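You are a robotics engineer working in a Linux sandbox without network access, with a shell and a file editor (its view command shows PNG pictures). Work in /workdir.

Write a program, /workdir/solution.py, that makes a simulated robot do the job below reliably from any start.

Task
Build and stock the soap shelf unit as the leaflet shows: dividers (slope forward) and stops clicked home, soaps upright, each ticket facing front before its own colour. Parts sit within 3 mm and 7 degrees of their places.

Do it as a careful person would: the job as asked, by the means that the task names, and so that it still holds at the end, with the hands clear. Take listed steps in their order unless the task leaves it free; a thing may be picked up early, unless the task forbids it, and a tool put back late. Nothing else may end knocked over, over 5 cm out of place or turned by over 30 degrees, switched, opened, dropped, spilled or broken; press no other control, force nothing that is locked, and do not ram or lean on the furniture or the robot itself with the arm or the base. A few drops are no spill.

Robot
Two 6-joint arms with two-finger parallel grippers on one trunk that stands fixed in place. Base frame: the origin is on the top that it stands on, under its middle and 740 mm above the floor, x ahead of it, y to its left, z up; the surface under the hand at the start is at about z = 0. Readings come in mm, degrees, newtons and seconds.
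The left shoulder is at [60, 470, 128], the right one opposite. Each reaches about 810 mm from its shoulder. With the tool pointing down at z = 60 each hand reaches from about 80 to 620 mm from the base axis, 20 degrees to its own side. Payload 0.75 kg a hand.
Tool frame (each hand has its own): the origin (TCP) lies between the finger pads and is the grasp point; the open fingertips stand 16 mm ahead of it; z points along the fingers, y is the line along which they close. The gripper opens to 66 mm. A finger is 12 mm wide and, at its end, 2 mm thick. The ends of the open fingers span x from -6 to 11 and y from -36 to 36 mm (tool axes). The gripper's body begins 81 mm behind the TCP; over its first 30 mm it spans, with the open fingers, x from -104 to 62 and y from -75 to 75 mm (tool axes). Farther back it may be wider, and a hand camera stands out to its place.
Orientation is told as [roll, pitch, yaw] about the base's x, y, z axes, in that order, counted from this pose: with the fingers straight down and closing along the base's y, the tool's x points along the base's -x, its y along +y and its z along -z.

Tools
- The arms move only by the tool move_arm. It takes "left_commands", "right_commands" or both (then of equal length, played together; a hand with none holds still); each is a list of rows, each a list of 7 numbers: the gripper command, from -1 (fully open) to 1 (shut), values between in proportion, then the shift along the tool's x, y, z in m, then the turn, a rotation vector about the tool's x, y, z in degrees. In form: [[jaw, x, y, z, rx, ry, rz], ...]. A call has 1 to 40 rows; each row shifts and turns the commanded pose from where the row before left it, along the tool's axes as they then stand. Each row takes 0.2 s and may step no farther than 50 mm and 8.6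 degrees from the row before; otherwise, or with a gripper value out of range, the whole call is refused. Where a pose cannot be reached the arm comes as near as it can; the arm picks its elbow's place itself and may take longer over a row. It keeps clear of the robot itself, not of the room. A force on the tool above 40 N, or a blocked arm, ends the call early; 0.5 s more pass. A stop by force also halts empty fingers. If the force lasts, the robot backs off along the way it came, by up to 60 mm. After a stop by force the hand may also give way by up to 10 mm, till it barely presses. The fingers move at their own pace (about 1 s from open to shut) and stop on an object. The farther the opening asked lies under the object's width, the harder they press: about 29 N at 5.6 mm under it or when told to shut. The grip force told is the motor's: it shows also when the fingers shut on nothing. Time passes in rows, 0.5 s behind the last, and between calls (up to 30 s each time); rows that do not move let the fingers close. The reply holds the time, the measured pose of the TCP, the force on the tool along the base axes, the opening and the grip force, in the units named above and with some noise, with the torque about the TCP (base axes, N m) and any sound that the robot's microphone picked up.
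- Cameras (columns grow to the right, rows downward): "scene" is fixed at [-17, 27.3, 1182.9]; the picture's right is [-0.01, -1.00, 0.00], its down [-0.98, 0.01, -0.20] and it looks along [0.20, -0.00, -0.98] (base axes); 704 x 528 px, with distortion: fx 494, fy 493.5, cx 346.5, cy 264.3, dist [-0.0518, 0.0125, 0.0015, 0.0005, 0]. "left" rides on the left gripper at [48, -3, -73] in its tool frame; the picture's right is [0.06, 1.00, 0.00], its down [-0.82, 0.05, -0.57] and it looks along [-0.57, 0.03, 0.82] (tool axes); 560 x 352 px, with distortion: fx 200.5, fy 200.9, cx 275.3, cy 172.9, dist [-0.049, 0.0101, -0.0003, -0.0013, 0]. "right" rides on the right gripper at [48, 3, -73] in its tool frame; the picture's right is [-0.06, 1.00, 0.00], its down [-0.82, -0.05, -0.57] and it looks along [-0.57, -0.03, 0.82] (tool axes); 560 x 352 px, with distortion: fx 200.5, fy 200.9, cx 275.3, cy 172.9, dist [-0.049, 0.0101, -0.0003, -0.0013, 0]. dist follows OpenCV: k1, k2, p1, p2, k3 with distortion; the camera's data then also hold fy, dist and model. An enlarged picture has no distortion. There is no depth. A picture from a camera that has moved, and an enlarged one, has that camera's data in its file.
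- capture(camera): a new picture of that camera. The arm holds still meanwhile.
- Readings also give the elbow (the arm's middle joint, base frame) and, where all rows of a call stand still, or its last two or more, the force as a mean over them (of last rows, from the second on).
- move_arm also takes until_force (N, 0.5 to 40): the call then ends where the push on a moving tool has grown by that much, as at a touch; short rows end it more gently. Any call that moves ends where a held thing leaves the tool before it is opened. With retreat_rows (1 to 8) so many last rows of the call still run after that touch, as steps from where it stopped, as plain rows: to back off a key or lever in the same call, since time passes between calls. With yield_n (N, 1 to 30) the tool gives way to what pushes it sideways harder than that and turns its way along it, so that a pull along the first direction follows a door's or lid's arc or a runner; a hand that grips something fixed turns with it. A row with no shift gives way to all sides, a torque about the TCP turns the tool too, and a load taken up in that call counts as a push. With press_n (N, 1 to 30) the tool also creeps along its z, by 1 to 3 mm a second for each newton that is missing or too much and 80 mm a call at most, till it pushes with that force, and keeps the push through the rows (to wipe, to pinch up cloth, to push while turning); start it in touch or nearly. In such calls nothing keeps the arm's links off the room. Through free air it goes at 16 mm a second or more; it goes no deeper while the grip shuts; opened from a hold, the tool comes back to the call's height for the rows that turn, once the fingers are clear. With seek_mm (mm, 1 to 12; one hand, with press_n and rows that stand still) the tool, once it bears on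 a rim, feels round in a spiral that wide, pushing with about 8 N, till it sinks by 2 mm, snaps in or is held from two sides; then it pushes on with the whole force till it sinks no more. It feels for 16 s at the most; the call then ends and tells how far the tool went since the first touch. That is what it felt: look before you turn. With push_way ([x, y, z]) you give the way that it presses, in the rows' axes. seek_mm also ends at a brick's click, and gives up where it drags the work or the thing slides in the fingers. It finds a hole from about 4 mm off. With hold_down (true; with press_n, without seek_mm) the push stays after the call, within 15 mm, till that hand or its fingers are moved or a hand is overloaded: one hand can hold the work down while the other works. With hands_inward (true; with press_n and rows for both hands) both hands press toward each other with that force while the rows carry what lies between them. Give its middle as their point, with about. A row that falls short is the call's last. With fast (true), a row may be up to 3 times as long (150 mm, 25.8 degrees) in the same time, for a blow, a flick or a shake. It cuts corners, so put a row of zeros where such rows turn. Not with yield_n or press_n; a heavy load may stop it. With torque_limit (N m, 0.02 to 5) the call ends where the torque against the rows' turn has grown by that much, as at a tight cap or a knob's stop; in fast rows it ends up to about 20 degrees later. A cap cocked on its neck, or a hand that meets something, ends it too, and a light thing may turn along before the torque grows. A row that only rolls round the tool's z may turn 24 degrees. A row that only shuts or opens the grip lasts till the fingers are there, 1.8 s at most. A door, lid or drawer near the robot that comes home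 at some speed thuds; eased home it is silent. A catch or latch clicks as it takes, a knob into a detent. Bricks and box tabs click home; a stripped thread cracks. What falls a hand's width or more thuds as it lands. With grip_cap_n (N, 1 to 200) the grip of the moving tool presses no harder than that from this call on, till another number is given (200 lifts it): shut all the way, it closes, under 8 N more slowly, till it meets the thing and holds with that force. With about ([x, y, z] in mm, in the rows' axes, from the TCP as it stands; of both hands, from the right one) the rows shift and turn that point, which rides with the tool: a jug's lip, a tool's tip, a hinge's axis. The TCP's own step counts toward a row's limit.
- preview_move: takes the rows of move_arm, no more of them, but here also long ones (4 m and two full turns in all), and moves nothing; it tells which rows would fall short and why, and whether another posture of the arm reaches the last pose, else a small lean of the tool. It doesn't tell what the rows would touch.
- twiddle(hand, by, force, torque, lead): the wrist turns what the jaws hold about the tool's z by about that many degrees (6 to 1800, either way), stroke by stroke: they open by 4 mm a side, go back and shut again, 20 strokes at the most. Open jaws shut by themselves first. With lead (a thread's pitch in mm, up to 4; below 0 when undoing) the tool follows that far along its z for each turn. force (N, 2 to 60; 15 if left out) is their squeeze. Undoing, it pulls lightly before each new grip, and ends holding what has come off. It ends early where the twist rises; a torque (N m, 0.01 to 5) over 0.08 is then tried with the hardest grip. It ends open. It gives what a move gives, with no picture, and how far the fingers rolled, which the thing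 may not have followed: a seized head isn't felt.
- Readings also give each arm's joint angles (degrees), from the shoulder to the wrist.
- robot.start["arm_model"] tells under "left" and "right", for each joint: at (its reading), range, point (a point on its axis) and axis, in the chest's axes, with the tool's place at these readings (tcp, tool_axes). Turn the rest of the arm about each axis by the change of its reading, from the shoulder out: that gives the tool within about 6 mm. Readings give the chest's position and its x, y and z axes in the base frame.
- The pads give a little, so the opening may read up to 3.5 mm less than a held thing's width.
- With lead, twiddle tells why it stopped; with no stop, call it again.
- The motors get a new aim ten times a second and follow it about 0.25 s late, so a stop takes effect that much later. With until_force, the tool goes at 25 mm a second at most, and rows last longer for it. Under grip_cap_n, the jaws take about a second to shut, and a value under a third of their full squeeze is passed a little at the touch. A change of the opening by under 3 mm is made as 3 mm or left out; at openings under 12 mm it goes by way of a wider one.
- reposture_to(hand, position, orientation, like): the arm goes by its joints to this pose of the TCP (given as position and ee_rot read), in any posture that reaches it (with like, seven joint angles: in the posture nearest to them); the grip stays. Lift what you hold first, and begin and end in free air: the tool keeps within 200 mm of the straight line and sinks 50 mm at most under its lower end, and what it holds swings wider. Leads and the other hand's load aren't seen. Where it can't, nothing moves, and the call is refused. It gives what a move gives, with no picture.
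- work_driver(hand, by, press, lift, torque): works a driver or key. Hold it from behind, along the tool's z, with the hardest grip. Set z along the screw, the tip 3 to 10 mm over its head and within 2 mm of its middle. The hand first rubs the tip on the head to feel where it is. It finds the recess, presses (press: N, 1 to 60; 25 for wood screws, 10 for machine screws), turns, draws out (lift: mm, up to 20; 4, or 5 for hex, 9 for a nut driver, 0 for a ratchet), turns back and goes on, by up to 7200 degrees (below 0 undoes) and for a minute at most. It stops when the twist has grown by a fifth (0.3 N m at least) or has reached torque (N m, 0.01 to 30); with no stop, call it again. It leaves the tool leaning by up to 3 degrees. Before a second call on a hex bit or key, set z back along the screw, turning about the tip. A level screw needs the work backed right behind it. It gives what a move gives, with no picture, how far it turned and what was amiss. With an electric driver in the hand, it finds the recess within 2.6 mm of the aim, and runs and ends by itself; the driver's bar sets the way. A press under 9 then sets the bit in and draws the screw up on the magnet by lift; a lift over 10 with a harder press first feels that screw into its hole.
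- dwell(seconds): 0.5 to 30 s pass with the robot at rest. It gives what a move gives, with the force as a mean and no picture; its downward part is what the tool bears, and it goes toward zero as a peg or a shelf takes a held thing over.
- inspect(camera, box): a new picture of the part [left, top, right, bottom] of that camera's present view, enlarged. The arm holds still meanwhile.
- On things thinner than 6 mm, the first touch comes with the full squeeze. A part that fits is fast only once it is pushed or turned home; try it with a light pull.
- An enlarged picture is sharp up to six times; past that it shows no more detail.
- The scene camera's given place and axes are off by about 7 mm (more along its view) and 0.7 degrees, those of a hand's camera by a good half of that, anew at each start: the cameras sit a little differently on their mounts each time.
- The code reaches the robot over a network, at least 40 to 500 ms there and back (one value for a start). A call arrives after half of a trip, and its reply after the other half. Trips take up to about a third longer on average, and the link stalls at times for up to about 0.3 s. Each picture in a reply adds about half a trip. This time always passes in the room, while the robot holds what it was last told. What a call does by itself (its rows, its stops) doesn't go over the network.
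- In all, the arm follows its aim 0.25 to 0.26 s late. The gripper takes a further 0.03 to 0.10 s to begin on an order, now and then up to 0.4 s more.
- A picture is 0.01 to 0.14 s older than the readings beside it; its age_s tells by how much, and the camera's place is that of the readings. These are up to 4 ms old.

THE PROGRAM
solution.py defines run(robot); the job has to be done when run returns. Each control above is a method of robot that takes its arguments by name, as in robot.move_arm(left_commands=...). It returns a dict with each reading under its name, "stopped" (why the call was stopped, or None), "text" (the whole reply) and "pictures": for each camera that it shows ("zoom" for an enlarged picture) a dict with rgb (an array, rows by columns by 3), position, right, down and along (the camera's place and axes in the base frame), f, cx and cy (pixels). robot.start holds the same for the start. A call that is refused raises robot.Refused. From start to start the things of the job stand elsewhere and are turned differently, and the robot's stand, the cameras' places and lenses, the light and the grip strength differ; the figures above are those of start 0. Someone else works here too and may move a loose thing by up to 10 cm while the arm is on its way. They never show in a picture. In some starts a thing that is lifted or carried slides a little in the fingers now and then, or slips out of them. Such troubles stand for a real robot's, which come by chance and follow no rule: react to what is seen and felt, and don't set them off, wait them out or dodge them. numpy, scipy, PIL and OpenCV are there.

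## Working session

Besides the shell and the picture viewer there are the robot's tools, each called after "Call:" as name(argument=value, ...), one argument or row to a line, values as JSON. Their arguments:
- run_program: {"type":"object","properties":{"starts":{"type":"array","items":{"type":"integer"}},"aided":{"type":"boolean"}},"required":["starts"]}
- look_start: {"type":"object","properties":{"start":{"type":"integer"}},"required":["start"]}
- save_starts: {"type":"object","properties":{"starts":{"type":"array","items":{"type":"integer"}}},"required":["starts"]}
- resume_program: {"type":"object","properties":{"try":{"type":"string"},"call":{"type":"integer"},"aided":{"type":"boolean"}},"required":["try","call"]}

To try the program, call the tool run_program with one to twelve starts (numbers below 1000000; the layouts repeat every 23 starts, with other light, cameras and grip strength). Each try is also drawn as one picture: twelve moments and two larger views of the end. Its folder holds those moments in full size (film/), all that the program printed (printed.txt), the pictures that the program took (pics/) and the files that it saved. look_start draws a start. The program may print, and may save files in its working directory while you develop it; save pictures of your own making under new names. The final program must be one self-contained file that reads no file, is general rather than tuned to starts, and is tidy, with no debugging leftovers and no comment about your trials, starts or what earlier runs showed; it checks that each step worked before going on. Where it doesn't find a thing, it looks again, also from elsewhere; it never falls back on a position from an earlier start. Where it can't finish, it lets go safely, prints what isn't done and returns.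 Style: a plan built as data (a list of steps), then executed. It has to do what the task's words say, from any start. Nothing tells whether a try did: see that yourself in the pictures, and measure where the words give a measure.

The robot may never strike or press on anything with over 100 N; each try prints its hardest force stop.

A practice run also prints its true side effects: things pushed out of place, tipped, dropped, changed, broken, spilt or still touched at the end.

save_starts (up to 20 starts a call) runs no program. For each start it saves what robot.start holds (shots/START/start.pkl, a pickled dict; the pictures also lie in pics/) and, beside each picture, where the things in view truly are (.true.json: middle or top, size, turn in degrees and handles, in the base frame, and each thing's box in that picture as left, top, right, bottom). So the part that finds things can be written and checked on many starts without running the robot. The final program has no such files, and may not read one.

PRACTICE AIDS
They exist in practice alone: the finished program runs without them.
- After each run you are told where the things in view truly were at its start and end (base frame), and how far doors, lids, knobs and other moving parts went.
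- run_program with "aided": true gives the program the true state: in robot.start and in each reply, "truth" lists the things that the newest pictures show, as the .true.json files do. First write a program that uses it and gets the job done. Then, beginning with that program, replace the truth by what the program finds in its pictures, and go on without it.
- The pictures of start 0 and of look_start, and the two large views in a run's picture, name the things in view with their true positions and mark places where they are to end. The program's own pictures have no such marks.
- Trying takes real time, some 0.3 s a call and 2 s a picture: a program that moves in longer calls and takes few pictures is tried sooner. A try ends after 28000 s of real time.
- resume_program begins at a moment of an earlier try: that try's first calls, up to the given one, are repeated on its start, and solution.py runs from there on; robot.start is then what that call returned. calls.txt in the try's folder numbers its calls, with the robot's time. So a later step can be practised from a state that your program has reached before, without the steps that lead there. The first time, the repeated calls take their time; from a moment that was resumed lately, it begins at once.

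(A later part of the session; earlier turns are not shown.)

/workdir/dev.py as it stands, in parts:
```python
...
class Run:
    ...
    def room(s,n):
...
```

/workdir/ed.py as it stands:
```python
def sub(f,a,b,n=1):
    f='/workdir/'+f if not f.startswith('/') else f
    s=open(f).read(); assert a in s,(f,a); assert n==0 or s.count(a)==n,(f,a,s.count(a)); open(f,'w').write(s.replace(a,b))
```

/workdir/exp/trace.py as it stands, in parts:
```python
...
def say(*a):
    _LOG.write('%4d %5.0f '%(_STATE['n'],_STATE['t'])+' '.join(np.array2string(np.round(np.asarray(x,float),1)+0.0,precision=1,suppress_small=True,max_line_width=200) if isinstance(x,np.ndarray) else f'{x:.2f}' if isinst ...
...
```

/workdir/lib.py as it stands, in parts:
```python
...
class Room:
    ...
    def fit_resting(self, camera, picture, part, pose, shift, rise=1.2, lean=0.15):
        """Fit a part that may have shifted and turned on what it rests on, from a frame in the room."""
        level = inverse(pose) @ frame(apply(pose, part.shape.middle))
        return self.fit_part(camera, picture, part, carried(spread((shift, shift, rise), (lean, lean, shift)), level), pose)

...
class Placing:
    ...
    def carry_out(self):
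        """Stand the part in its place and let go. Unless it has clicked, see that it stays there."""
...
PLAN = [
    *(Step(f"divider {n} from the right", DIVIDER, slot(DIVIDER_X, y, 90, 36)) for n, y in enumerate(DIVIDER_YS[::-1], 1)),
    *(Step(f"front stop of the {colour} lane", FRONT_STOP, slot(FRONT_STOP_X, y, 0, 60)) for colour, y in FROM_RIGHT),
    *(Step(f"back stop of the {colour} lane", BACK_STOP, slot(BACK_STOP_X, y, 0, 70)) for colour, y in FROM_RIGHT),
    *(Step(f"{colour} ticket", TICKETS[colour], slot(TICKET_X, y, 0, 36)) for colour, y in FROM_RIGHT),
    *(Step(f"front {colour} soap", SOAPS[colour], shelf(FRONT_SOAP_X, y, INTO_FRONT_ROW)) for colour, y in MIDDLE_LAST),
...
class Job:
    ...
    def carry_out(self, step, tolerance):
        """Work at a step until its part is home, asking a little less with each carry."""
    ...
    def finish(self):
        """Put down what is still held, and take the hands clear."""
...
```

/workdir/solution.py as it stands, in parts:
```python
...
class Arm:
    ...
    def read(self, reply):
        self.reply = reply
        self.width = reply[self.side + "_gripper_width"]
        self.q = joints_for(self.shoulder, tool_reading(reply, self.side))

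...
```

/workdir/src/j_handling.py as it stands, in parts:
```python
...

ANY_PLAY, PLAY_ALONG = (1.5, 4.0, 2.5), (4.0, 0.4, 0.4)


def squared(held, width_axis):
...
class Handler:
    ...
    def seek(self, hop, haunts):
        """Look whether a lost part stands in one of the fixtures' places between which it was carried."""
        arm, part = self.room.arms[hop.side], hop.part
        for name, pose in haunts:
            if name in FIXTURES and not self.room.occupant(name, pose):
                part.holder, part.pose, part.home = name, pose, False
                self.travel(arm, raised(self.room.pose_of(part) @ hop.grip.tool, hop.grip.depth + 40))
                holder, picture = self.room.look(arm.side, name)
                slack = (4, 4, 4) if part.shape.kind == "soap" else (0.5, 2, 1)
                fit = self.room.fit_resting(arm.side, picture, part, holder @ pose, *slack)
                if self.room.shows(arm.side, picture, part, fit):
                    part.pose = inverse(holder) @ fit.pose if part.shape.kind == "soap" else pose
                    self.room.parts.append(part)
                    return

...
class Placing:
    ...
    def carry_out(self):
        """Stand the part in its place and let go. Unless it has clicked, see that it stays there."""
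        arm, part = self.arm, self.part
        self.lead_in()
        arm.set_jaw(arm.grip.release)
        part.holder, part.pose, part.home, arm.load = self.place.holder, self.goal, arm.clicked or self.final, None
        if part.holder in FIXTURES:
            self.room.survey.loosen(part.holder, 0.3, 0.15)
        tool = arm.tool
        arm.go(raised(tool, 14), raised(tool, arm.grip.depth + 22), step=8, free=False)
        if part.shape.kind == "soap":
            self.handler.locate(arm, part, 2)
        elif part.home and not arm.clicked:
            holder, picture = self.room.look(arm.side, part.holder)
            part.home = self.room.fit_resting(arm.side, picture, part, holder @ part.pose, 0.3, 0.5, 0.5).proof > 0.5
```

```bash
cd /workdir && cat src/e_survey.py; cat exp/trace.py; cat build.py mkresume.py; cat exp/sq1.py
```

```text
# ---------------------------------------------------------------- calibration of arms and cameras

SIDES = ("left", "right")


def tool_reading(reply, side):
    rotation = Rotation.from_euler("xyz", reply[side + "_ee_rot"], degrees=True).as_matrix()
    return frame(reply[side + "_position"], rotation @ DOWN)


def gravity_torques(shoulder, q):
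    """Rough load on each joint from the arm's own weight, in N m."""
    tool, points, axes = chain(shoulder, q)
    masses = ((1, (points[1] + points[2]) / 2, 0.8), (2, 0.6 * points[2] + 0.4 * points[3], 0.8),
              (5, points[4] + 70 * tool[:3, 2], 1.0))
    torques = np.zeros(6)
    for last, centre, kilograms in masses:
        lever = (centre - points) / 1000
        torques[:last + 1] += (9.81 * kilograms * (axes[:, 1] * lever[:, 0] - axes[:, 0] * lever[:, 1]))[:last + 1]
    return torques


class Survey:
    """Joint offsets, camera mounts and fixture frames, estimated together from all fits so far."""

    ARM_SPREAD = [1.5, 1.5, 1.5, 4, 3, 3] + [1e-3, 0.1, 0.15, 0.3, 0.3, 1e-3] + [3, 3, 4, 0.4, 0.4, 0.4]
    UNMODELLED = spread(0.3, 0.1)
    FIRST = {"left": 0, "right": 18, "scene": 36, "base": 42, "rack": 45}

    def __init__(self, start):
        chest = np.array(start["chest position"], float)
        self.shoulders = {side: chest + start["arm_model"][side]["point"][1] for side in SIDES}
        self.mounts = {side: inverse(tool_reading(start, side)) @ Picture(start["pictures"][side]).pose for side in SIDES}
        self.doubt = np.diag(np.square(2 * self.ARM_SPREAD + [6, 6, 9, 0.6, 0.6, 0.6] + 6 * [1]))
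        self.values = np.zeros(len(self.doubt))
        self.fixtures = set()
        self.fold()

    def fold(self):
        """Let the estimate as it stands replace the sightings behind it."""
        self.anchor, self.firmness, self.sightings = self.values.copy(), np.linalg.inv(self.doubt), []

    def loosen(self, name, shift, angle):
        """Allow for a fixture having moved."""
        own = self.FIRST[name] + np.arange(3)
        self.doubt[own, own] += np.square([shift, shift, angle])
        self.fold()

    def set_fixture(self, name, pose):
        self.fixtures.add(name)
        self.values[self.FIRST[name]:][:3] = pose[0, 3], pose[1, 3], yaw_of(pose)
        self.loosen(name, 25.0, 4.0)

    def state(self):
        return self.values.copy(), self.doubt.copy(), set(self.fixtures)

    def restore(self, state):
        self.values, self.doubt, self.fixtures = state
        self.fold()

    def fixture(self, name):
        return flat(*self.values[self.FIRST[name]:][:3])

    def true_joints(self, side, q):
        own = self.values[self.FIRST[side]:]
        return q + own[:6] + own[6:12] * gravity_torques(self.shoulders[side], q)

    def tool(self, side, q):
        """Where the tool truly is when the joints read q."""
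        return chain(self.shoulders[side], self.true_joints(side, q))[0]

    def joints(self, side, tool):
        """The joint readings at which the tool truly is at this frame."""
        true = joints_for(self.shoulders[side], tool)
        return 2 * true - self.true_joints(side, true)

    def mount(self, side):
        first = self.FIRST[side]
        return self.mounts[side] @ twist(self.values[first + 12:first + 18])

    def stance(self, camera, picture):
        """What the readings say of a picture's camera: its frame, or its arm's joints and their loads."""
        if camera == "scene":
            return picture.pose
        q = joints_for(self.shoulders[camera], picture.pose @ inverse(self.mounts[camera]))
        return q, gravity_torques(self.shoulders[camera], q)

    def viewpoint(self, camera, stance):
        """A camera's true frame, and how each estimated value moves it."""
        first, slopes = self.FIRST[camera], np.zeros((6, len(self.values)))
        if camera == "scene":
            pose = stance @ twist(self.values[first:first + 6])
            slopes[:, first:first + 6] = adjoint(pose)
            return pose, slopes
        q, load = stance
        own = self.values[first:]
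        tool, points, axes = chain(self.shoulders[camera], q + own[:6] + own[6:12] * load)
        pose = tool @ self.mount(camera)
        screws = np.vstack([np.radians(np.cross(points, axes)).T, axes.T])
        slopes[:, first:first + 18] = np.hstack([screws, screws * load, adjoint(pose)])
        return pose, slopes

    def camera(self, camera, picture):
        return self.viewpoint(camera, self.stance(camera, picture))[0]

    def expected(self, camera, stance, name):
        """The frame of a fixture (or of the fingers) in the camera, and its slopes."""
        if name == "fingers":
            first, slopes = self.FIRST[camera], np.zeros((6, len(self.values)))
            slopes[:, first + 12:first + 18] = -adjoint(self.mount(camera))
            return inverse(self.mount(camera)), slopes
        pose, slopes = self.viewpoint(camera, stance)
        standing, first = self.fixture(name), self.FIRST[name]
        slopes = -adjoint(inverse(standing)) @ slopes
        slopes[:2, first:first + 2], slopes[5, first + 2] = standing[:2, :2].T, 1
        return inverse(pose) @ standing, slopes

    def predict(self, camera, picture, name):
        """The frame in the camera at which to look for a fixture (or the fingers), and its doubt."""
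        pose, slopes = self.expected(camera, self.stance(camera, picture), name)
        return pose, slopes @ self.doubt @ slopes.T + self.UNMODELLED

    def add(self, camera, picture, name, fit):
        if len(self.sightings) >= 20:
            self.fold()
        floor = spread(0.15, 0.2) if name == "fingers" else self.UNMODELLED
        weight = np.linalg.solve(np.eye(6) + fit.information @ floor / 2, fit.information / 2)
        self.sightings.append((camera, self.stance(camera, picture), name, inverse(fit.pose), weight))
        self.solve(robust=False)
        self.solve(robust=True)

    def solve(self, robust):
        matrix, pull = self.firmness.copy(), self.firmness @ (self.anchor - self.values)
        for camera, stance, name, seen, weight in self.sightings:
            pose, slopes = self.expected(camera, stance, name)
            miss = untwist(seen @ pose)
            if robust:
                weight = weight / (1 + miss @ weight @ miss / 30)
            matrix += slopes.T @ weight @ slopes
            pull -= slopes.T @ weight @ miss
        self.doubt = np.linalg.inv(matrix)
        self.values = self.values + self.doubt @ pull
import pickle as _pk, time as _tm, traceback as _tb
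_LOG=open('log.txt','w');_STATE={'n':0,'t':0.0,'job':None,'log':[],'truth':None}
def say(*a):
    _LOG.write('%4d %5.0f '%(_STATE['n'],_STATE['t'])+' '.join(np.array2string(np.round(np.asarray(x,float),1)+0.0,precision=1,suppress_small=True,max_line_width=200) if isinstance(x,np.ndarray) else f'{x:.2f}' if isinstance(x,float) else str(x) for x in a)+'\n');_LOG.flush()
def _shape(s): return next((n for n,v in dict(DIVIDER=DIVIDER,FRONT_STOP=FRONT_STOP,BACK_STOP=BACK_STOP,**{'T'+k:v for k,v in TICKETS.items()},**{'S'+k:v for k,v in SOAPS.items()}).items() if v is s))
def _snap():
    j=_STATE['job']
    if j is None: return None
    R=j.room
    return dict(values=R.survey.values.copy(),doubt=R.survey.doubt.astype(np.float32),fixtures=set(R.survey.fixtures),parts=[(_shape(p.shape),p.holder,p.pose.copy(),p.home) for p in R.parts],arms={s:dict(q=a.q.copy(),aim=a.aim.copy(),width=a.width,opening=a.opening,leads=a.leads.copy(),grip=a.grip and dict(a.grip.__dict__)) for s,a in R.arms.items()})
class Recorder:
    def __init__(s,r): s._r=r;s.start=r.start;s.Refused=r.Refused;s._add('start',{},r.start)
    def _add(s,name,k,r):
        c=dict(r)
        if isinstance(c.get('pictures'),dict): c['pictures']={n:{a:b for a,b in p.items() if a!='rgb'} for n,p in c['pictures'].items()}
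        _STATE['t']=c.get('time',_STATE['t']);_STATE['truth']=c.get('truth') or _STATE['truth']
        if name=='move_arm':
            if r['stopped'] or r.get('heard') or 'out of reach' in r['text']: say('  !!',r['stopped'],r.get('heard'),[l for l in r['text'].split('\n') if 'reach' in l or 'short' in l])
            c.pop('text');k={a:(np.array(b,np.float32) if 'commands' in a else b) for a,b in k.items()}
        _STATE['log'].append((name,k,c,_snap() if name!='move_arm' else None))
    def __getattr__(s,name):
        f=getattr(s._r,name)
        def g(**k):
            r=f(**k);_STATE['n']+=1;s._add(name,k,r);return r
        return g
def _wrap(cls,name,after=None,before=None):
    if not hasattr(cls,name): return
    f=getattr(cls,name)
    def g(*a,**k):
        c=before(*a,**k) if before else None
        try: r=f(*a,**k)
        except Trouble as e:
            if not getattr(e,'said',0): say('TROUBLE',name,e);e.said=1
            raise
        if after: after(r,c,*a,**k)
        return r
    setattr(cls,name,g)
def _gname(g,shape):
    return '%d/%.0f/%.0f'%(g.width,g.depth,math.degrees(math.asin(-g.tool[2,0])))+' yaw %.0f'%yaw_of(g.tool@frame((0,0,0),DOWN))
def _true(part,R,pose=None):
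    T=_STATE['truth']
    if not T: return ''
    c=apply(R.pose_of(part) if pose is None else R.frame_of(part.holder)@pose,(0,0,part.shape.height/2));m=min((t for t in T if part.shape.kind in t['name']),key=lambda t:np.linalg.norm(t['centre']-c),default=None)
    return '' if m is None or np.linalg.norm(m['centre']-c)>40 else 'true-believed %s yaw %s tilt %s'%(np.round(m['centre']-c,1),m['yaw'],m['tilt'])
_wrap(Job,'__init__',lambda r,c,j,*a:_STATE.update(job=j))
_wrap(Job,'carry_out',lambda r,c,j,s,t:c and say('STEP END',s.name),lambda j,s,t:not j.done(s,t) and (say('STEP',s.name) or 1))
_wrap(Planner,'next_hop',lambda h,c,p,*a,**k:say('HOP',h.side,h.part.holder,h.part.pose[:2,3],'->',h.place.holder,h.place.pose[:2,3],_gname(h.grip,h.part.shape),float(h.cost)))
_wrap(Room,'fit_fixture',lambda f,c,R,cam,p,n,*a:say('  fit',cam,n,untwist(inverse(R.survey.predict(cam,p,n)[0])@f.pose),f.seen,float(f.share)))
_wrap(Room,'fit_part',lambda f,c,R,cam,p,part,d,pose=None,**k:say('  part' if part.holder not in SIDES else '  hold %.1f'%R.arms[cam].width,part.shape.kind,untwist(inverse(R.pose_of(part) if pose is None else pose)@f.pose),f.seen,float(f.share),float(f.proof),_true(part,R)))
_wrap(Room,'fit_fingers',lambda f,c,R,s,w:say('  fingers',s,f.seen,f.share,R.survey.mount(s)[:3,3]))
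_wrap(Room,'find_soaps',lambda f,c,R,*a,**k:say('soaps',[(_shape(p.shape)[1],*p.pose[:2,3].round().astype(int).tolist(),round(yaw_of(p.pose)) if p.upright else 'lies %s'%p.pose[2:,:3].round().tolist()) for p in R.parts if p.holder=='table']))
_wrap(Arm,'settle',lambda r,c,a,t,*x,**k:say('  settle',_STATE['n']-c[1],c[0],'->',a.miss(t)),lambda a,t,*x,**k:(a.miss(t),_STATE['n']))
_wrap(Arm,'go',lambda r,c,a,*t,**k:say('  go',a.miss(t[-1])))
_wrap(Handler,'travel',lambda r,c,h,a,t:say('  travel',a.miss(t)))
_wrap(Arm,'push',lambda r,c,a,n:say('  push',n,untwist(inverse(c)@a.tool),np.array(a.reply[a.side+'_ft_force'])),lambda a,n:a.tool)
_wrap(Arm,'set_jaw',lambda r,c,a,o,**k:say('  jaw',o,a.width,a.reply[a.side+'_gripper_force'],untwist(inverse(c)@a.tool)),lambda a,o,**k:a.tool)
_wrap(Handler,'take',lambda r,c,h,hop:say('  held',untwist(hop.grip.tool@hop.part.pose)))
_wrap(Room,'fit_held',lambda f,c,R,side,p,h,play:say('  hold %.1f'%R.arms[side].width,R.arms[side].load.shape.kind,untwist(inverse(R.arms[side].load.pose)@f[0].pose),f[0].seen,float(f[0].proof),'SLID' if f[1] else '',_true(R.arms[side].load,R,f[0].pose)))
_wrap(Room,'lose',None,lambda R,p:say('LOSE',_shape(p.shape),p.holder,R.pose_of(p)[:3,3]))
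_wrap(Placing,'regrip',lambda r,c,p:say('  regripped',untwist(inverse(c)@p.part.pose)),lambda p:say('  REGRIP') or p.part.pose)
_wrap(Placing,'seat_plate',lambda r,c,p:say('  seat',r,p.offset,float(p.height())))
_wrap(Placing,'lower_soap',lambda r,c,p:say('  seat',r,p.offset,float(p.height())))
_wrap(Placing,'carry_out',lambda r,c,p:say('  put',untwist(inverse(p.place.pose)@p.part.pose)))
_wrap(Job,'review',lambda r,c,j:say('REVIEW',[(s.name[0]+s.shape.material[0],*(p.pose-s.place.pose)[:2,3].round(1).tolist()) for s in PLAN[-6:] if (p:=j.room.occupant('base',s.place.pose))]))
_wrap(Handler,'seek',lambda r,c,h,hop,x:say('SEEK',hop.part in h.room.parts,hop.part.holder));_wrap(Handler,'lay_down',None,lambda h,a:say('LAY DOWN'))
_wrap(Room,'shows',lambda r,c,R,cam,p,part,f:r or say('NOT SHOWN',float(f.share),float(R.agreement(cam,p,part,f.pose)) if part.shape.kind=='soap' else ''))
_wrap(Job,'prepare');_wrap(Job,'advance');_wrap(Job,'recover',None,lambda j:say('RECOVER'))
_wrap(Planner,'onward_hop',lambda h,c,p,*a,**k:h and say('ONWARD',h.side,'->',h.place.holder,h.place.pose[:2,3]))
_run=run
def run(robot):
    t0=_tm.time()
    try: _run(Recorder(robot))
    except Exception: say(_tb.format_exc());print(_tb.format_exc()[-400:])
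    finally:
        say('END real %.0f cpu %.0f'%(_tm.time()-t0,_tm.process_time()));_STATE['log'].append(('end',{},{},_snap()));_pk.dump(_STATE['log'],open('log.pkl','wb'))
import glob,sys
def build(extra=(),out='solution.py',skip=()):
    fs=[f for f in sorted(glob.glob('/workdir/src/*.py')) if not any(s in f for s in skip)]+list(extra)
    open('/workdir/'+out,'w').write('\n\n'.join(open(f).read().strip('\n')+'\n' for f in fs))
if __name__=='__main__':
    build(out='lib.py')
    build(sys.argv[1:])
"""python3 mkresume.py 016_start8 303 exp/body.py : dev build that restores the logged state and calls body(job)"""
import sys,pickle,base64,zlib,numpy as np
sys.path.insert(0,'/workdir')
from build import build
import glob
d,n,body=sys.argv[1],int(sys.argv[2]),sys.argv[3]
L=pickle.load(open(glob.glob('/workdir/runs/%s'%d)[0]+'/log.pkl','rb'))
st=dict(L[0][2]);st.pop('truth',None)
st['pictures']={k:dict(p,rgb=np.zeros((4,4,3),np.uint8)) for k,p in st['pictures'].items()}
blob=base64.b64encode(zlib.compress(pickle.dumps((st,L[n][3])))).decode()
open('/tmp/resume_part.py','w').write('''
import base64 as _b64, zlib as _zl
_ST,_S=_pk.loads(_zl.decompress(_b64.b64decode(%r)))
def _restored(robot):
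    robot.start=_ST;_STATE['log'][0]=('start',{},dict(_ST,pictures={n:{a:b for a,b in p.items() if a!='rgb'} for n,p in _ST['pictures'].items()}),None)
    job=Job(robot);R=job.room;S=_S
    R.survey.values=S['values'].copy();R.survey.doubt=S['doubt'].astype(float);R.survey.fixtures=S['fixtures'];R.survey.fold()
    sh=lambda k:TICKETS[k[1:]] if k[0]=='T' else SOAPS[k[1:]] if k[0]=='S' else globals()[k]
    R.parts=[Part(sh(k),h,p.copy(),home) for k,h,p,home in S['parts']]
    for h,a in R.arms.items():
        for k,v in S['arms'][h].items(): setattr(a,k,v)
        a.grip=a.grip and Grip(**a.grip);a.load=next((p for p in R.parts if p.holder==h),None);a.aim_known=True
    R.surroundings=keep_outs(R.frame_of('base'),R.frame_of('rack'))
    return job
'''%blob+open(body).read()+'''
def _run(robot): body(_restored(robot))
''')
build(out='lib.py');build(['exp/trace.py','/tmp/resume_part.py'])
def body(job):
    R,H=job.room,job.handler;arm=next(a for a in R.arms.values() if a.load);part=arm.load
    place=PLAN[7].place;P=Placing(H,Hop(part,arm.side,arm.grip,place,0,0),True)
    start,gate=place.way[:2]
    def shot():
        wide=P.look();pic=R.zoom(arm.side,wide,apply(inverse(R.survey.mount(arm.side))@part.pose,part.shape.solids[0].corners),30);R.fit_held(arm.side,pic,part.pose)
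    shot()
    for cap in (9,13):
        P.offset=(-8,0);arm.go(P.tool(*start),P.tool(0,22));P.feel_to(0,7);arm.push(5);say('touch',float(P.height()))
        arm.set_jaw(cap);R.capture(arm.side)
        arm.set_jaw(0,grip_cap_n=200);say('regrip',float(P.height()))
        level=slid_on_level(P.holder@place.pose@frame((0,0,9)),R.pose_of(part),(0,0,0));new=inverse(arm.tool)@level;say('squared',untwist(inverse(part.pose)@new));part.pose=new
        P.feel_to(0,22);P.offset=(0,0);arm.go(P.tool(*start));shot()
```

```bash
cd /workdir && cat > /tmp/e7.py <<'E'
import sys; sys.path.insert(0,'/workdir')
from ed import sub
sub('src/j_handling.py',"""            part.home = self.room.fit_resting(arm.side, picture, part, holder @ part.pose, 0.3, 0.5, 0.5).proof > 0.5""",
"""            part.home = self.room.fit_resting(arm.side, picture, part, holder @ part.pose, *IN_SLOT).share > 0.4""")
sub('src/j_handling.py',"""ANY_PLAY, PLAY_ALONG = (1.5, 4.0, 2.5), (4.0, 0.4, 0.4)
""","""ANY_PLAY, PLAY_ALONG = (1.5, 4.0, 2.5), (4.0, 0.4, 0.4)
IN_SLOT = (0.5, 1.0, 1.5)
""")
sub('src/j_handling.py',"""slack = (4, 4, 4) if part.shape.kind == "soap" else (0.5, 2, 1)""","""slack = (4, 4, 4) if part.shape.kind == "soap" else IN_SLOT""")
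E
python3 /tmp/e7.py; cat ed.py; grep -n "STEP\|TROUBLE\|RECOVER\|HOP\|ONWARD" runs/016_start8/log.txt | head -80; cat dev.py
```

```text
def sub(f,a,b,n=1):
    f='/workdir/'+f if not f.startswith('/') else f
    s=open(f).read(); assert a in s,(f,a); assert n==0 or s.count(a)==n,(f,a,s.count(a)); open(f,'w').write(s.replace(a,b))
40:  31    50 STEP divider 1 from the right
42:  32    50 HOP left rack [130.   0.] -> base [ 9.1 32. ] 4/22/-0 yaw -90 7.54
71:  57    87 HOP right base [ 9.1 32. ] -> base [  9.1 -96. ] 4/22/-0 yaw -90 0.28
99:  82   126 STEP END divider 1 from the right
100:  82   126 STEP divider 2 from the right
102:  83   126 HOP left rack [166.   0.] -> base [ 9.1 32. ] 4/22/-0 yaw -90 7.59
131: 108   161 HOP right base [ 9.1 32. ] -> base [  9.1 -32. ] 4/22/-0 yaw -90 0.30
159: 132   198 STEP END divider 2 from the right
160: 132   198 STEP divider 3 from the right
162: 133   198 HOP left rack [202.   0.] -> base [ 9.1 32. ] 4/22/5 yaw -90 0.52
191: 158   235 STEP END divider 3 from the right
192: 158   235 STEP divider 4 from the right
194: 159   235 HOP left rack [238.   0.] -> base [ 9.1 96. ] 4/22/-0 yaw -90 0.29
222: 184   268 STEP END divider 4 from the right
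223: 184   268 STEP front stop of the orange lane
225: 185   268 HOP left rack [ 40. -64.] -> base [-28.  64.] 4/14/-0 yaw -90 11.01
253: 211   299 HOP right base [-28.  64.] -> base [-28. -64.] 4/14/-0 yaw 90 0.88
281: 236   340 STEP END front stop of the orange lane
282: 236   340 STEP front stop of the pink lane
284: 237   340 HOP left rack [40.  0.] -> base [-28.   0.] 4/14/5 yaw -90 4.36
312: 261   377 STEP END front stop of the pink lane
313: 261   377 STEP front stop of the green lane
315: 262   377 HOP left rack [40. 64.] -> base [-28.  64.] 4/14/-0 yaw -90 4.00
342: 287   410 STEP END front stop of the green lane
343: 287   410 STEP back stop of the orange lane
345: 288   410 HOP right rack [ 80. -64.] -> base [ 33.2 -64. ] 4/14/32 yaw 90 5.70
506: 442   584 TROUBLE carry_out a back stop does not go into its place
507: 442   584 RECOVER
512: 450   592 ONWARD right -> base [ 33.2 -64. ]
674: 601   756 TROUBLE carry_out a back stop does not go into its place
675: 601   756 RECOVER
680: 610   764 ONWARD right -> rack [ 80. -64.]
714: 639   801 HOP left rack [ 80. -64.] -> base [ 33.2 -64. ] 4/14/32 yaw -90 6.12
859: 784   961 TROUBLE carry_out a back stop does not go into its place
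860: 784   961 RECOVER
865: 793   971 ONWARD left -> base [33.2  0. ]
882: 806   991 TROUBLE carry_out a back stop does not stand in its slot
883: 806   991 RECOVER
892: 815  1007 HOP right base [33.2  0. ] -> base [ 33.2 -64. ] 4/14/-0 yaw 90 6.11
1065: 973  1184 TROUBLE carry_out a back stop does not go into its place
1066: 973  1184 RECOVER
1071: 982  1192 ONWARD right -> base [33.2 64. ]
1089: 997  1215 TROUBLE carry_out a back stop does not stand in its slot
1090: 997  1215 RECOVER
1100:1006  1231 HOP left rack [80.  0.] -> base [33.2 64. ] 4/14/-0 yaw -90 7.29
1116:1026  1264 TROUBLE go the left arm was stopped: stopped in row 8 (left hand): the force on the tool passed its limit at 40 N (the readings are from after the stop); the commanded pose is now the measured one
1117:1026  1264 RECOVER
1122:1035  1272 ONWARD left -> rack [ 80. -64.]
1139:1048  1291 TROUBLE carry_out a back stop does not stand in its slot
1140:1048  1291 RECOVER
1150:1057  1304 HOP left rack [80. 64.] -> base [33.2 64. ] 4/14/-5 yaw -90 7.75
1166:1071  1326 TROUBLE go the left arm was stopped: stopped in row 9 (left hand): the force on the tool passed its limit at 40 N (the readings are from after the stop); the commanded pose is now the measured one
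1167:1071  1326 TROUBLE carry_out back stop of the orange lane: the left arm was stopped: stopped in row 9 (left hand): the force on the tool passed its limit at 40 N (the readings are from after the stop); the commanded pose is now the measured one
import json, pickle, numpy as np, cv2
from PIL import Image
from mont import mont
np.set_printoptions(precision=2,suppress=True,linewidth=160)
def loadpic(p):
    p=p.replace('.png','')
    d=json.load(open(p+'.json')); d['rgb']=np.array(Image.open(p+'.png').convert('RGB')); return d
def proj(d,P):
    P=np.asarray(P,float)
    R=np.array([d['right'],d['down'],d['along']]); q=(P-np.array(d['position']))@R.T
    x=q[...,0]/q[...,2];y=q[...,1]/q[...,2]
    if 'dist' in d:
        k1,k2,p1,p2,k3=d['dist'];r=x*x+y*y;s=1+k1*r+k2*r*r
        x,y=x*s+2*p1*x*y+p2*(r+2*x*x),y*s+p1*(r+2*y*y)+2*p2*x*y
    return np.stack([d['f']*x+d['cx'],d.get('fy',d['f'])*y+d['cy']],-1)
def back(d,uv,z):
    uv=np.asarray(uv,float);R=np.array([d['right'],d['down'],d['along']])
    r=np.stack([(uv[...,0]-d['cx'])/d['f'],(uv[...,1]-d['cy'])/d['f'],np.ones(uv.shape[:-1])],-1)@R
    p=np.array(d['position']);return p+r*((z-p[2])/r[...,2])[...,None]
def rect(d,c,yaw,z,hx,hy,s):
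    a=np.radians(yaw);xs=np.arange(hx,-hx,-1/s);ys=np.arange(hy,-hy,-1/s)
    X,Y=np.meshgrid(xs,ys,indexing='ij')
    P=np.stack([c[0]+X*np.cos(a)-Y*np.sin(a),c[1]+X*np.sin(a)+Y*np.cos(a),np.full_like(X,z)],-1)
    uv=proj(d,P).astype(np.float32)
    return cv2.remap(d['rgb'],uv[...,0],uv[...,1],cv2.INTER_CUBIC)
import glob
def lastrun(n=1): return sorted(glob.glob('/workdir/runs/*'))[-n]
def loadlog(d):
    if isinstance(d,int): d=glob.glob('/workdir/runs/%03d_*'%d)[0]
    return pickle.load(open(d+'/log.pkl','rb'))
def picof(e,name=None):
    ps=e[2]['pictures'];p=dict(ps[name] if name else list(ps.values())[0])
    p['rgb']=cv2.imdecode(np.frombuffer(p['rgb'],np.uint8),1);return p
def overlay(p,pose,model,scenery=(),screens=(),scale=2,gain=None,img=None,col=(0,255,0)):
    import lib
    e=lib.visible_edges(p,pose,list(model),list(scenery),list(screens))
    if img is None:
        im=p.rgb.astype(float);g=gain or 130/np.percentile(im,75);im=np.clip(im*g,0,255).astype(np.uint8)
        im=cv2.resize(im,None,fx=scale,fy=scale,interpolation=cv2.INTER_CUBIC)
    else: im=img
    for u in p.project(lib.apply(pose,e.points)):
        u=(u+.5)*scale-.5
        cv2.circle(im,(int(u[0]*16),int(u[1]*16)),10,col,-1,cv2.LINE_AA,4)
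    return im
def rd(r,h):
    import lib
    return lib.frame(r[h+'_position'],lib.Rotation.from_euler('xyz',r[h+'_ee_rot'],degrees=True).as_matrix()@lib.DOWN)
class Run:
    """restore the program's state at a picture call"""
    def __init__(s,d):
        s.d=sorted(glob.glob('/workdir/runs/%s*'%d))[0];s.L=pickle.load(open(s.d+'/log.pkl','rb'));fs=sorted((f for f in glob.glob(s.d+'/pics/*.png') if '/000_' not in f),key=lambda f:int(f.split('/')[-1].split('_')[0]));fs=fs[-len(s.pics()):];s.files=dict(zip(s.pics(),fs));assert len(fs)==len(s.pics()),(len(fs),len(s.pics()))
    def pic(s,n,name=None):
        import lib
        ps=s.L[n][2]['pictures'];name=name or list(ps)[0];p=dict(ps[name]);f=s.files[n] if n else '%s/pics/000_%s.png'%(s.d,name);p['rgb']=np.array(Image.open(f).convert('RGB')) if n or glob.glob(f) else np.zeros((4,4,3),np.uint8);return p
    def cam(s,n): return s.L[n][1]['camera']
    def room(s,n):
        import lib
        st=dict(s.L[0][2]);st['pictures']={k:s.pic(0,k) for k in st['pictures']}
        R=lib.Room(type('F',(),dict(start=st)));S=s.L[n][3]
        R.survey.values=S['values'].copy();R.survey.doubt=S['doubt'].astype(float);R.survey.fixtures=S['fixtures'];R.survey.fold()
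        sh=lambda k:lib.TICKETS[k[1:]] if k[0]=='T' else lib.SOAPS[k[1:]] if k[0]=='S' else getattr(lib,k)
        R.parts=[lib.Part(sh(k),h,p.copy(),home) for k,h,p,home in S['parts']]
        for h,a in R.arms.items():
            for k,v in S['arms'][h].items(): setattr(a,k,v)
            a.grip=a.grip and lib.Grip(**a.grip)
            a.load=next((p for p in R.parts if p.holder==h),None)
        if S['fixtures']: R.surroundings=lib.keep_outs(R.frame_of('base'),R.frame_of('rack'))
        return R
    def pics(s): return [i for i,e in enumerate(s.L) if e[0] in('capture','inspect')]
def show(p,pose,model,scenery=(),screens=(),scale=1.5,img=None,size=None):
    import lib
    if size: scale=size/max(p.size)
    e=lib.visible_edges(p,pose,list(model),list(scenery),list(screens))
    if img is None:
        im=p.rgb.astype(float);g=150/np.percentile(im,80);img=cv2.resize(np.clip(im*g,0,255).astype(np.uint8),None,fx=scale,fy=scale,interpolation=cv2.INTER_CUBIC)
    if len(e.points)==0: return img
    px,nm,off,rise=lib.edge_responses(p,pose,e,1.5);f,st=lib.edge_peaks(off,rise,1.5);blur=0.25+0.1*p.focal[0]/lib.apply(pose,e.points)[:,2]
    for u,g in zip(px,(abs(f)<2.5*blur)&(st>.08)):
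        u=(u+.5)*scale-.5;cv2.circle(img,(int(u[0]*16),int(u[1]*16)),11,(0,255,0) if g else (255,0,0),-1,cv2.LINE_AA,4)
    return img
def showall(r,n,scale=1.3,size=None):
    import lib
    R=r.room(n);p=lib.Picture(r.pic(n));c=r.cam(n);V=lib.inverse(R.survey.camera(c,p));held=R.bodies([c]) if c in R.arms else []
    scr=lib.moved(lib.inverse(R.survey.mount(c)),lib.fingers(R.arms[c].width)) if c in R.arms else []
    if held: held=lib.moved(lib.inverse(V)@lib.inverse(R.survey.mount(c)),R.bodies_on(c))
    return show(p,V,R.bodies()+held,[(lib.TABLE,lib.HERE)],scr,scale,size=size)
```

```bash
cd /workdir && sed -n 343,385p runs/016_start8/log.txt; cat > exp/go_on.py <<'E'
def body(job):
    try:
        for step in PLAN[7:10]:
            job.carry_out(step, job.AIMED)
    except Trouble as t: say('STOP',t)
    job.finish()
E
python3 mkresume.py 016_start8 288 exp/go_on.py
```

```text
 287   410 STEP back stop of the orange lane
 288   410 soaps [('g', 265, -274, 40), ('g', 403, -109, 152), ('p', 398, 63, -4), ('p', 382, -208, 66), ('o', 486, -258, 111), ('o', 105, 38, 45)]
 288   410 HOP right rack [ 80. -64.] -> base [ 33.2 -64. ] 4/14/32 yaw 90 5.70
 290   426   travel [-0.6 -0.6 -0.6 -0.3  0.2  0.2]
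 291   426   fit right rack [-0.2 -1.5  3.1  0.2  0.3  0.2] 424 0.73
 292   427   go [-1.3 -0.8 -1.2 -0.3  0.2  0.1]
 293   427   fit right rack [-0.1 -0.3  1.9  0.1  0.3  0.1] 374 0.65
 294   428   settle 1 [-2.1 -0.8 -0.9 -0.2  0.3  0.1] -> [-0.1  0.9 -1.3  0.2  0.  -0.3]
 295   430   go [-0.7 -1.2 -0.8 -0.3  0.   0.1]
 296   430   fit right rack [-0.9 -0.4  0.8  0.   0.2  0.5] 382 0.75
 297   431   settle 1 [-1.9 -0.7 -0.4 -0.3  0.1  0.5] -> [-0.1  0.1 -1.1  0.  -0.1  0. ]
 300   434   jaw 0 3.00 23.80 [-2.3  0.4 -2.1 -0.3 -0.3  0. ]
 301   436   go [-0.3 -1.8  3.5  0.  -0.2  0.3]
 301   436   held [ 0.   0.1 -1.1  0.   0.   0. ]
 302   441   travel [-1.2  0.3  0.4  0.   0.1  0.2]
 303   441   fit right base [ 0.8 -1.4 -0.3 -0.1 -0.2  0.4] 681 0.65
 304   441   hold 3.0 back stop [-0.7  4.5 -8.   0.6  0.3  0.5] 134 0.77 
 305   444   go [-2.1  0.5  0.4  0.   0.2  0.2]
 306   444   fit right base [ 0.2  0.2 -0.2  0.2 -0.1  0.1] 677 0.79
 307   444   hold 3.0 back stop [0. 0. 0. 0. 0. 0.] 0 0.00 
 309   446   settle 2 [-3.3  1.   0.7  0.1  0.5  0.1] -> [-0.8 -0.5 -0.4 -0.3  0.   0.1]
 310   447   go [-0.5 -1.7 -1.  -0.2  0.  -0.1]
 311   448   push 5 [ 0.   0.   0.1  0.  -0.1  0.1] [ 1.7  0.2 12. ]
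 312   449   push 12 [-0.1  0.3  0.2 -0.1 -0.1 -0.2] [ 1.   2.  18.3]
 313   450   push 18 [ 0.   0.2  0.   0.   0.  -0.2] [ 2.6  4.  22.1]
 314   451   push 24 [-0.2  0.7  0.2 -0.2  0.  -0.3] [ 0.6  3.2 25. ]
 315   452   push 29 [-0.1  0.6  0.2 -0.1  0.  -0.4] [ 4.8  6.9 30. ]
 316   453   push 34 [-0.1  1.7  1.  -0.2  0.1 -0.7] [ 3.1  7.3 32.1]
 317   454   push 0 [-0.1 -0.8 -0.5  0.  -0.2  0.1] [-2.2 -2.3 -0.4]
 317   454   seat False (0, 0) 2.81
 318   456   go [-0.1 -1.1  2.3  0.  -0.1  0.1]
 319   458   go [-0.2 -1.   1.9  0.1 -0.2  0.2]
 320   458   fit right base [ 0.2 -0.4 -0.3 -0.1 -0.2  0.1] 704 0.66
 321   458   hold 3.0 back stop [ 0.  -0.6 -0.5 -0.4  0.1  0. ] 132 0.77 
 322   461   go [ 0.6 -0.3 -0.3 -0.1 -0.2  0.2]
 323   461   fit right base [ 0.1  0.4 -0.2  0.   0.1  0. ] 700 0.75
 324   461   hold 3.0 back stop [0. 0. 0. 0. 0. 0.] 0 0.00 
 325   462   go [ 0.8  0.   1.6  0.1 -0.3 -0.1]
 326   464   go [ 0.5 -0.9 -1.  -0.1 -0.1 -0.2]
 327   464   push 5 [ 3.8  1.4  2.9 -0.2  0.4  0.2] [ 0.6 -0.2  5.8]
 328   466   go [ 0.5 -0.8  0.3  0.  -0.3 -0.2]
 328   466   felt [0.  0.  5.5 0.  0.  0. ]
 329   466   settle 1 [ 7.5 -0.7  0.3  0.  -0.3 -0.2] -> [ 0.  -0.3 -0.9 -0.3  1.1  0. ]
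```

```bash
cd /workdir && python3 mkresume.py 016_start8 303 exp/go_on.py && python3 -c "import ast;ast.parse(open('solution.py').read())"
```

```text
(no output)
```

Call:
resume_program(
  try="016_start8",
  call=303,
  aided=true,
)

```text
start 8: the program ran to its end; ended at 543 s after 78 calls; force stops 0; side effects: none; picture: runs/019_start8/film.png
truly, at the start (base frame, mm): green price ticket middle [158.0, 225.0, 23.0], turned -89.0 degrees; green soap carton middle [410.0, -113.0, 42.0], turned -118.0 degrees; green soap carton middle [270.0, -276.0, 42.0], turned -51.0 degrees; pink price ticket middle [159.0, 161.0, 23.0], turned -89.0 degrees; pink soap carton middle [406.0, 59.0, 42.0], turned -94.0 degrees; pink soap carton middle [390.0, -212.0, 42.0], turned 155.0 degrees; orange price ticket middle [156.0, 289.0, 23.0], turned -89.0 degrees; orange soap carton middle [114.0, 36.0, 42.0], turned -45.0 degrees; orange soap carton middle [492.0, -262.0, 42.0], turned -159.0 degrees; divider middle [288.0, 228.0, 35.0], turned -179.0 degrees; divider middle [323.0, 229.0, 35.0], turned -179.0 degrees; divider middle [359.0, 230.0, 35.0], turned -179.0 degrees; divider middle [395.0, 231.0, 35.0], turned -179.0 degrees; front stop middle [196.0, 290.0, 23.0], turned -89.0 degrees; back stop middle [244.0, 291.0, 36.0], turned -89.0 degrees; front stop middle [198.0, 226.0, 23.0], turned -89.0 degrees
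truly, at the end (base frame, mm): green price ticket middle [159.0, 225.0, 23.0], turned -88.0 degrees; green soap carton middle [410.0, -113.0, 42.0], turned -118.0 degrees; green soap carton middle [270.0, -276.0, 42.0], turned -51.0 degrees; pink price ticket middle [161.0, 161.0, 23.0], turned -88.0 degrees; pink soap carton middle [406.0, 59.0, 42.0], turned -94.0 degrees; pink soap carton middle [390.0, -212.0, 42.0], turned 155.0 degrees; orange price ticket middle [157.0, 289.0, 23.0], turned -88.0 degrees; orange soap carton middle [114.0, 36.0, 42.0], turned -45.0 degrees; orange soap carton middle [492.0, -262.0, 42.0], turned -159.0 degrees; divider middle [292.0, -146.0, 38.0], turned -90.0 degrees; divider middle [292.0, -82.0, 38.0], turned -90.0 degrees; divider middle [292.0, -18.0, 38.0], turned -90.0 degrees; divider middle [292.0, 46.0, 38.0], turned -90.0 degrees; front stop middle [255.0, 14.0, 26.0], turned -90.0 degrees; back stop middle [323.0, 14.0, 39.0], turned -90.0 degrees; front stop middle [255.0, -50.0, 26.0], turned -90.0 degrees
```

```bash
cd /workdir; grep -v "  go \|  fit " runs/019_start8/log.txt | head -80
```

```text
   0   441 STEP back stop of the orange lane
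   0   441 ONWARD right -> base [ 33.2 -64. ]
   2   445   travel [ 0.2 -2.2  0.7  0.  -0.1 -0.1]
   4   445   hold 3.0 back stop [-0.5  0.  -2.9  0.1  0.4 -0.4] 140 0.73 SLID 
   6   447   REGRIP
   9   451   push 5 [ 0.  -0.1  0.   0.  -0.1  0.3] [ 5.9  1.3 15.6]
  11   453   jaw 13 13.00 0.10 [ 0.  -0.2 -0.2  0.   0.  -0.1]
  15   457   jaw 0 3.20 24.20 [-0.4 -0.2 -0.2  0.1 -0.1  0. ]
  17   457   hold 3.2 back stop [ 0.1 -0.3  0.   0.   0.   0. ] 71 0.66  
  18   459   regripped [ 0.5 -0.6  4.7 -0.2 -0.3  0.4]
  19   460   settle 1 [ 9.4  0.   2.   0.3 -0.1  0. ] -> [-0.6 -0.4 -1.3 -0.2  0.4  0. ]
  21   462   push 5 [0.8 0.5 1.4 0.  0.1 0.1] [2.8 2.  9.9]
  22   463   push 12 [ 0.1  0.1  0.2 -0.1 -0.1 -0.2] [ 2.8  2.7 16.3]
  23   464   !! None snap []
  23   464   push 18 [ 0.4 -0.4  0.8  0.1  0.   0.1] [ 7.8  7.  16. ]
  24   465   seat True (0, 0) -0.97
  25   466   jaw 13 13.30 0.10 [-0.2 -0.2  0.   0.   0.   0.3]
  26   468   put [0. 0. 0. 0. 0. 0.]
  26   468 STEP END back stop of the orange lane
  26   468 STEP back stop of the pink lane
  27   468 soaps [('g', 265, -274, 40), ('g', 403, -109, 152), ('p', 398, 63, -4), ('p', 382, -208, 66), ('o', 486, -258, 111), ('o', 105, 38, 45)]
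  27   468 HOP left rack [80.  0.] -> base [33.2  0. ] 4/14/16 yaw -90 1.47
  29   480   travel [ 1.   0.6  0.8 -0.1  0.  -0.2]
  32   481   settle 0 [-0.1  0.7 -0.5 -0.2  0.5  0.1] -> [-0.1  0.7 -0.5 -0.2  0.5  0.1]
  35   484   settle 1 [-0.9 -1.2  0.3 -0.3  0.3 -0.2] -> [-0.3 -0.9  0.4  0.   0.1 -0.4]
  38   487   jaw 0 3.00 23.80 [-0.1  0.   0.   0.1 -0.2  0. ]
  39   489   held [ 0.  -1.1  0.4  0.   0.   0. ]
  40   494   travel [ 1.7  1.6  0.8  0.  -0.1  0.2]
  42   494   hold 3.0 back stop [-0.2  0.1  0.4  0.3  0.   0. ] 149 0.84  true-believed [ 8.3 -6.5  0.7] yaw -90.0 tilt 0
  46   499   settle 2 [-0.6 -1.2 -1.2  0.1  0.1  0. ] -> [-1.1  0.3 -0.7  0.6  0.2 -0.4]
  48   501   push 5 [ 0.6 -0.3  1.9  0.1 -0.1 -0.1] [-0.9  0.5 10.2]
  49   502   !! None snap []
  49   502   push 12 [ 0.  -0.4  1.   0.  -0.2 -0.1] [  7.1 -15.4  19.4]
  50   503   seat True (0, 0) -0.00
  51   504   jaw 13 13.00 0.00 [ 0.3  0.3  0.1 -0.2  0.1  0.1]
  52   506   put [0. 0. 0. 0. 0. 0.]
  52   506 STEP END back stop of the pink lane
  52   506 STEP back stop of the green lane
  54   506   part soap [-1.7  3.1  1.8  0.   0.2 -4.2] 145 1.00 0.99 true-believed [-3.8 -7.9  0. ] yaw 155.0 tilt 0
  54   506   part soap [ 0.2 21.9  1.4  3.7  0.   0. ] 104 0.30 0.23 
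  54   506   part soap [ 5.5 -0.9  9.4  0.  -4.2  0. ] 83 0.47 0.56 true-believed [-13.2  -4.6  15. ] yaw 155.0 tilt 0
  54   506 soaps [('g', 265, -274, 40), ('g', 403, -109, 152), ('p', 398, 63, -4), ('o', 486, -258, 111), ('o', 105, 38, 45), ('p', 390, -204, 66)]
  54   506 HOP left rack [80. 64.] -> base [33.2 64. ] 4/14/-5 yaw -90 1.18
  55   512   travel [-1.  -0.6 -1.2 -0.3  0.1 -0.1]
  58   514   settle 0 [-0.7 -0.3  0.6  0.   0.  -0.3] -> [-0.7 -0.3  0.6  0.   0.  -0.3]
  60   516   settle 0 [-0.3 -0.4 -0.8  0.  -0.2 -0.4] -> [-0.3 -0.4 -0.8  0.  -0.2 -0.4]
  63   519   jaw 0 3.00 23.40 [-0.1 -0.1 -0.1  0.   0.1  0. ]
  64   520   held [ 0.  -1.  -0.7 -0.1  0.   0. ]
  65   526   travel [ 0.4 -0.4  3.8 -0.4 -0.3  0. ]
  67   526   hold 3.0 back stop [-0.2 -0.2 -0.2  0.   0.   0. ] 68 0.82  true-believed [ 9.4 -6.1  0.8] yaw -90.0 tilt 0
  70   528   hold 3.0 back stop [-0.1  0.  -0.1  0.   0.1  0.1] 75 0.88  true-believed [ 9.6 -5.5 -0.2] yaw -90.0 tilt 1
  71   530   settle 1 [-1.1 -1.2  1.4 -0.3  0.  -0.1] -> [ 0.2 -0.5  0.  -0.1 -0.3 -0.2]
  73   532   push 5 [-0.1 -0.1  1.6  0.   0.   0. ] [  6.2 -12.3  15.4]
  74   533   !! None snap []
  74   533   push 12 [-0.4 -0.4  1.2 -0.1 -0.3  0. ] [-0.1  0.4 14.5]
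  75   534   seat True (0, 0) -0.28
  76   535   jaw 13 13.00 0.10 [-1.2  0.6  0.9 -0.1 -0.4 -0.1]
  77   537   put [0. 0. 0. 0. 0. 0.]
  77   537 STEP END back stop of the green lane
  78   543 END real 97 cpu 6
```

```bash
cd /workdir && grep -l "slipped out" runs/*/log.txt; grep -n "slipped out" runs/*/log.txt | head; grep -n "STEP front.*soap\|STEP back.*soap\|HOP.*table\|held" runs/016_start4/log.txt | tail -30
```

```text
runs/013_start0/log.txt
runs/013_start0/log.txt:579: 455   614 TROUBLE check_hold a soap slipped out
204: 174   264   held [ 0.  -0.5  0.6  0.   0.   0. ]
234: 199   298   held [0.  0.6 0.4 0.3 0.  0. ]
262: 225   338   held [0.  1.  0.  0.2 0.  0. ]
293: 250   375   held [0.  0.3 0.2 0.  0.  0. ]
323: 274   408   held [ 0.  -0.6 -0.4 -0.2  0.   0. ]
354: 302   452   held [0.  0.3 0.3 0.2 0.  0. ]
403: 345   511   held [0.  0.9 0.6 0.2 0.  0. ]
435: 371   544   held [0.  0.4 0.  0.1 0.  0. ]
467: 397   579   held [ 0.  -0.7  0.   0.   0.   0. ]
495: 423   620   held [0.  0.  1.1 0.2 0.  0. ]
546: 464   672   held [ 0.  -0.6 -0.2 -0.1  0.   0. ]
577: 489   704   held [ 0.  -1.   0.3 -0.1  0.   0. ]
595: 503   721 STEP front orange soap
597: 505   728 HOP right table [ 423.6 -130.8] -> base [-12. -64.] 54/17/-0 yaw 0 0.20
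608: 516   745   held [ 0.4  0.  -1.8  0.  -0.1  0. ]
630: 538   771 STEP front green soap
632: 540   776 HOP right table [143.9 -47. ] -> base [-12.  64.] 54/17/-0 yaw 0 0.46
643: 551   794   held [ 0.9  0.  -1.6  0.  -0.3  0. ]
665: 568   813 STEP front pink soap
667: 570   819 HOP right table [ 399.7 -226.7] -> base [-12.   0.] 27/17/-0 yaw -90 0.63
678: 581   836   held [ 0.  -1.   0.6 -0.3  0.   0. ]
700: 600   858 STEP back orange soap
702: 602   864 HOP right table [ 189.2 -371.5] -> base [ 16.7 -64. ] 54/17/-0 yaw 0 0.41
713: 613   879   held [ 0.4  0.   0.8  0.  -0.1  0. ]
735: 630   900 STEP back green soap
737: 632   905 HOP right table [ 238.9 -229.3] -> base [16.7 64. ] 54/17/-0 yaw 0 1.19
748: 644   923   held [ 1.3  0.  -0.4  0.  -0.3  0. ]
770: 664   950 STEP back pink soap
772: 666   956 HOP right table [  47.2 -215.4] -> base [16.7  0. ] 54/6/-0 yaw 0 4.65
783: 676   971   held [ 0.   0.  -0.6  0.  -0.1  0. ]
```

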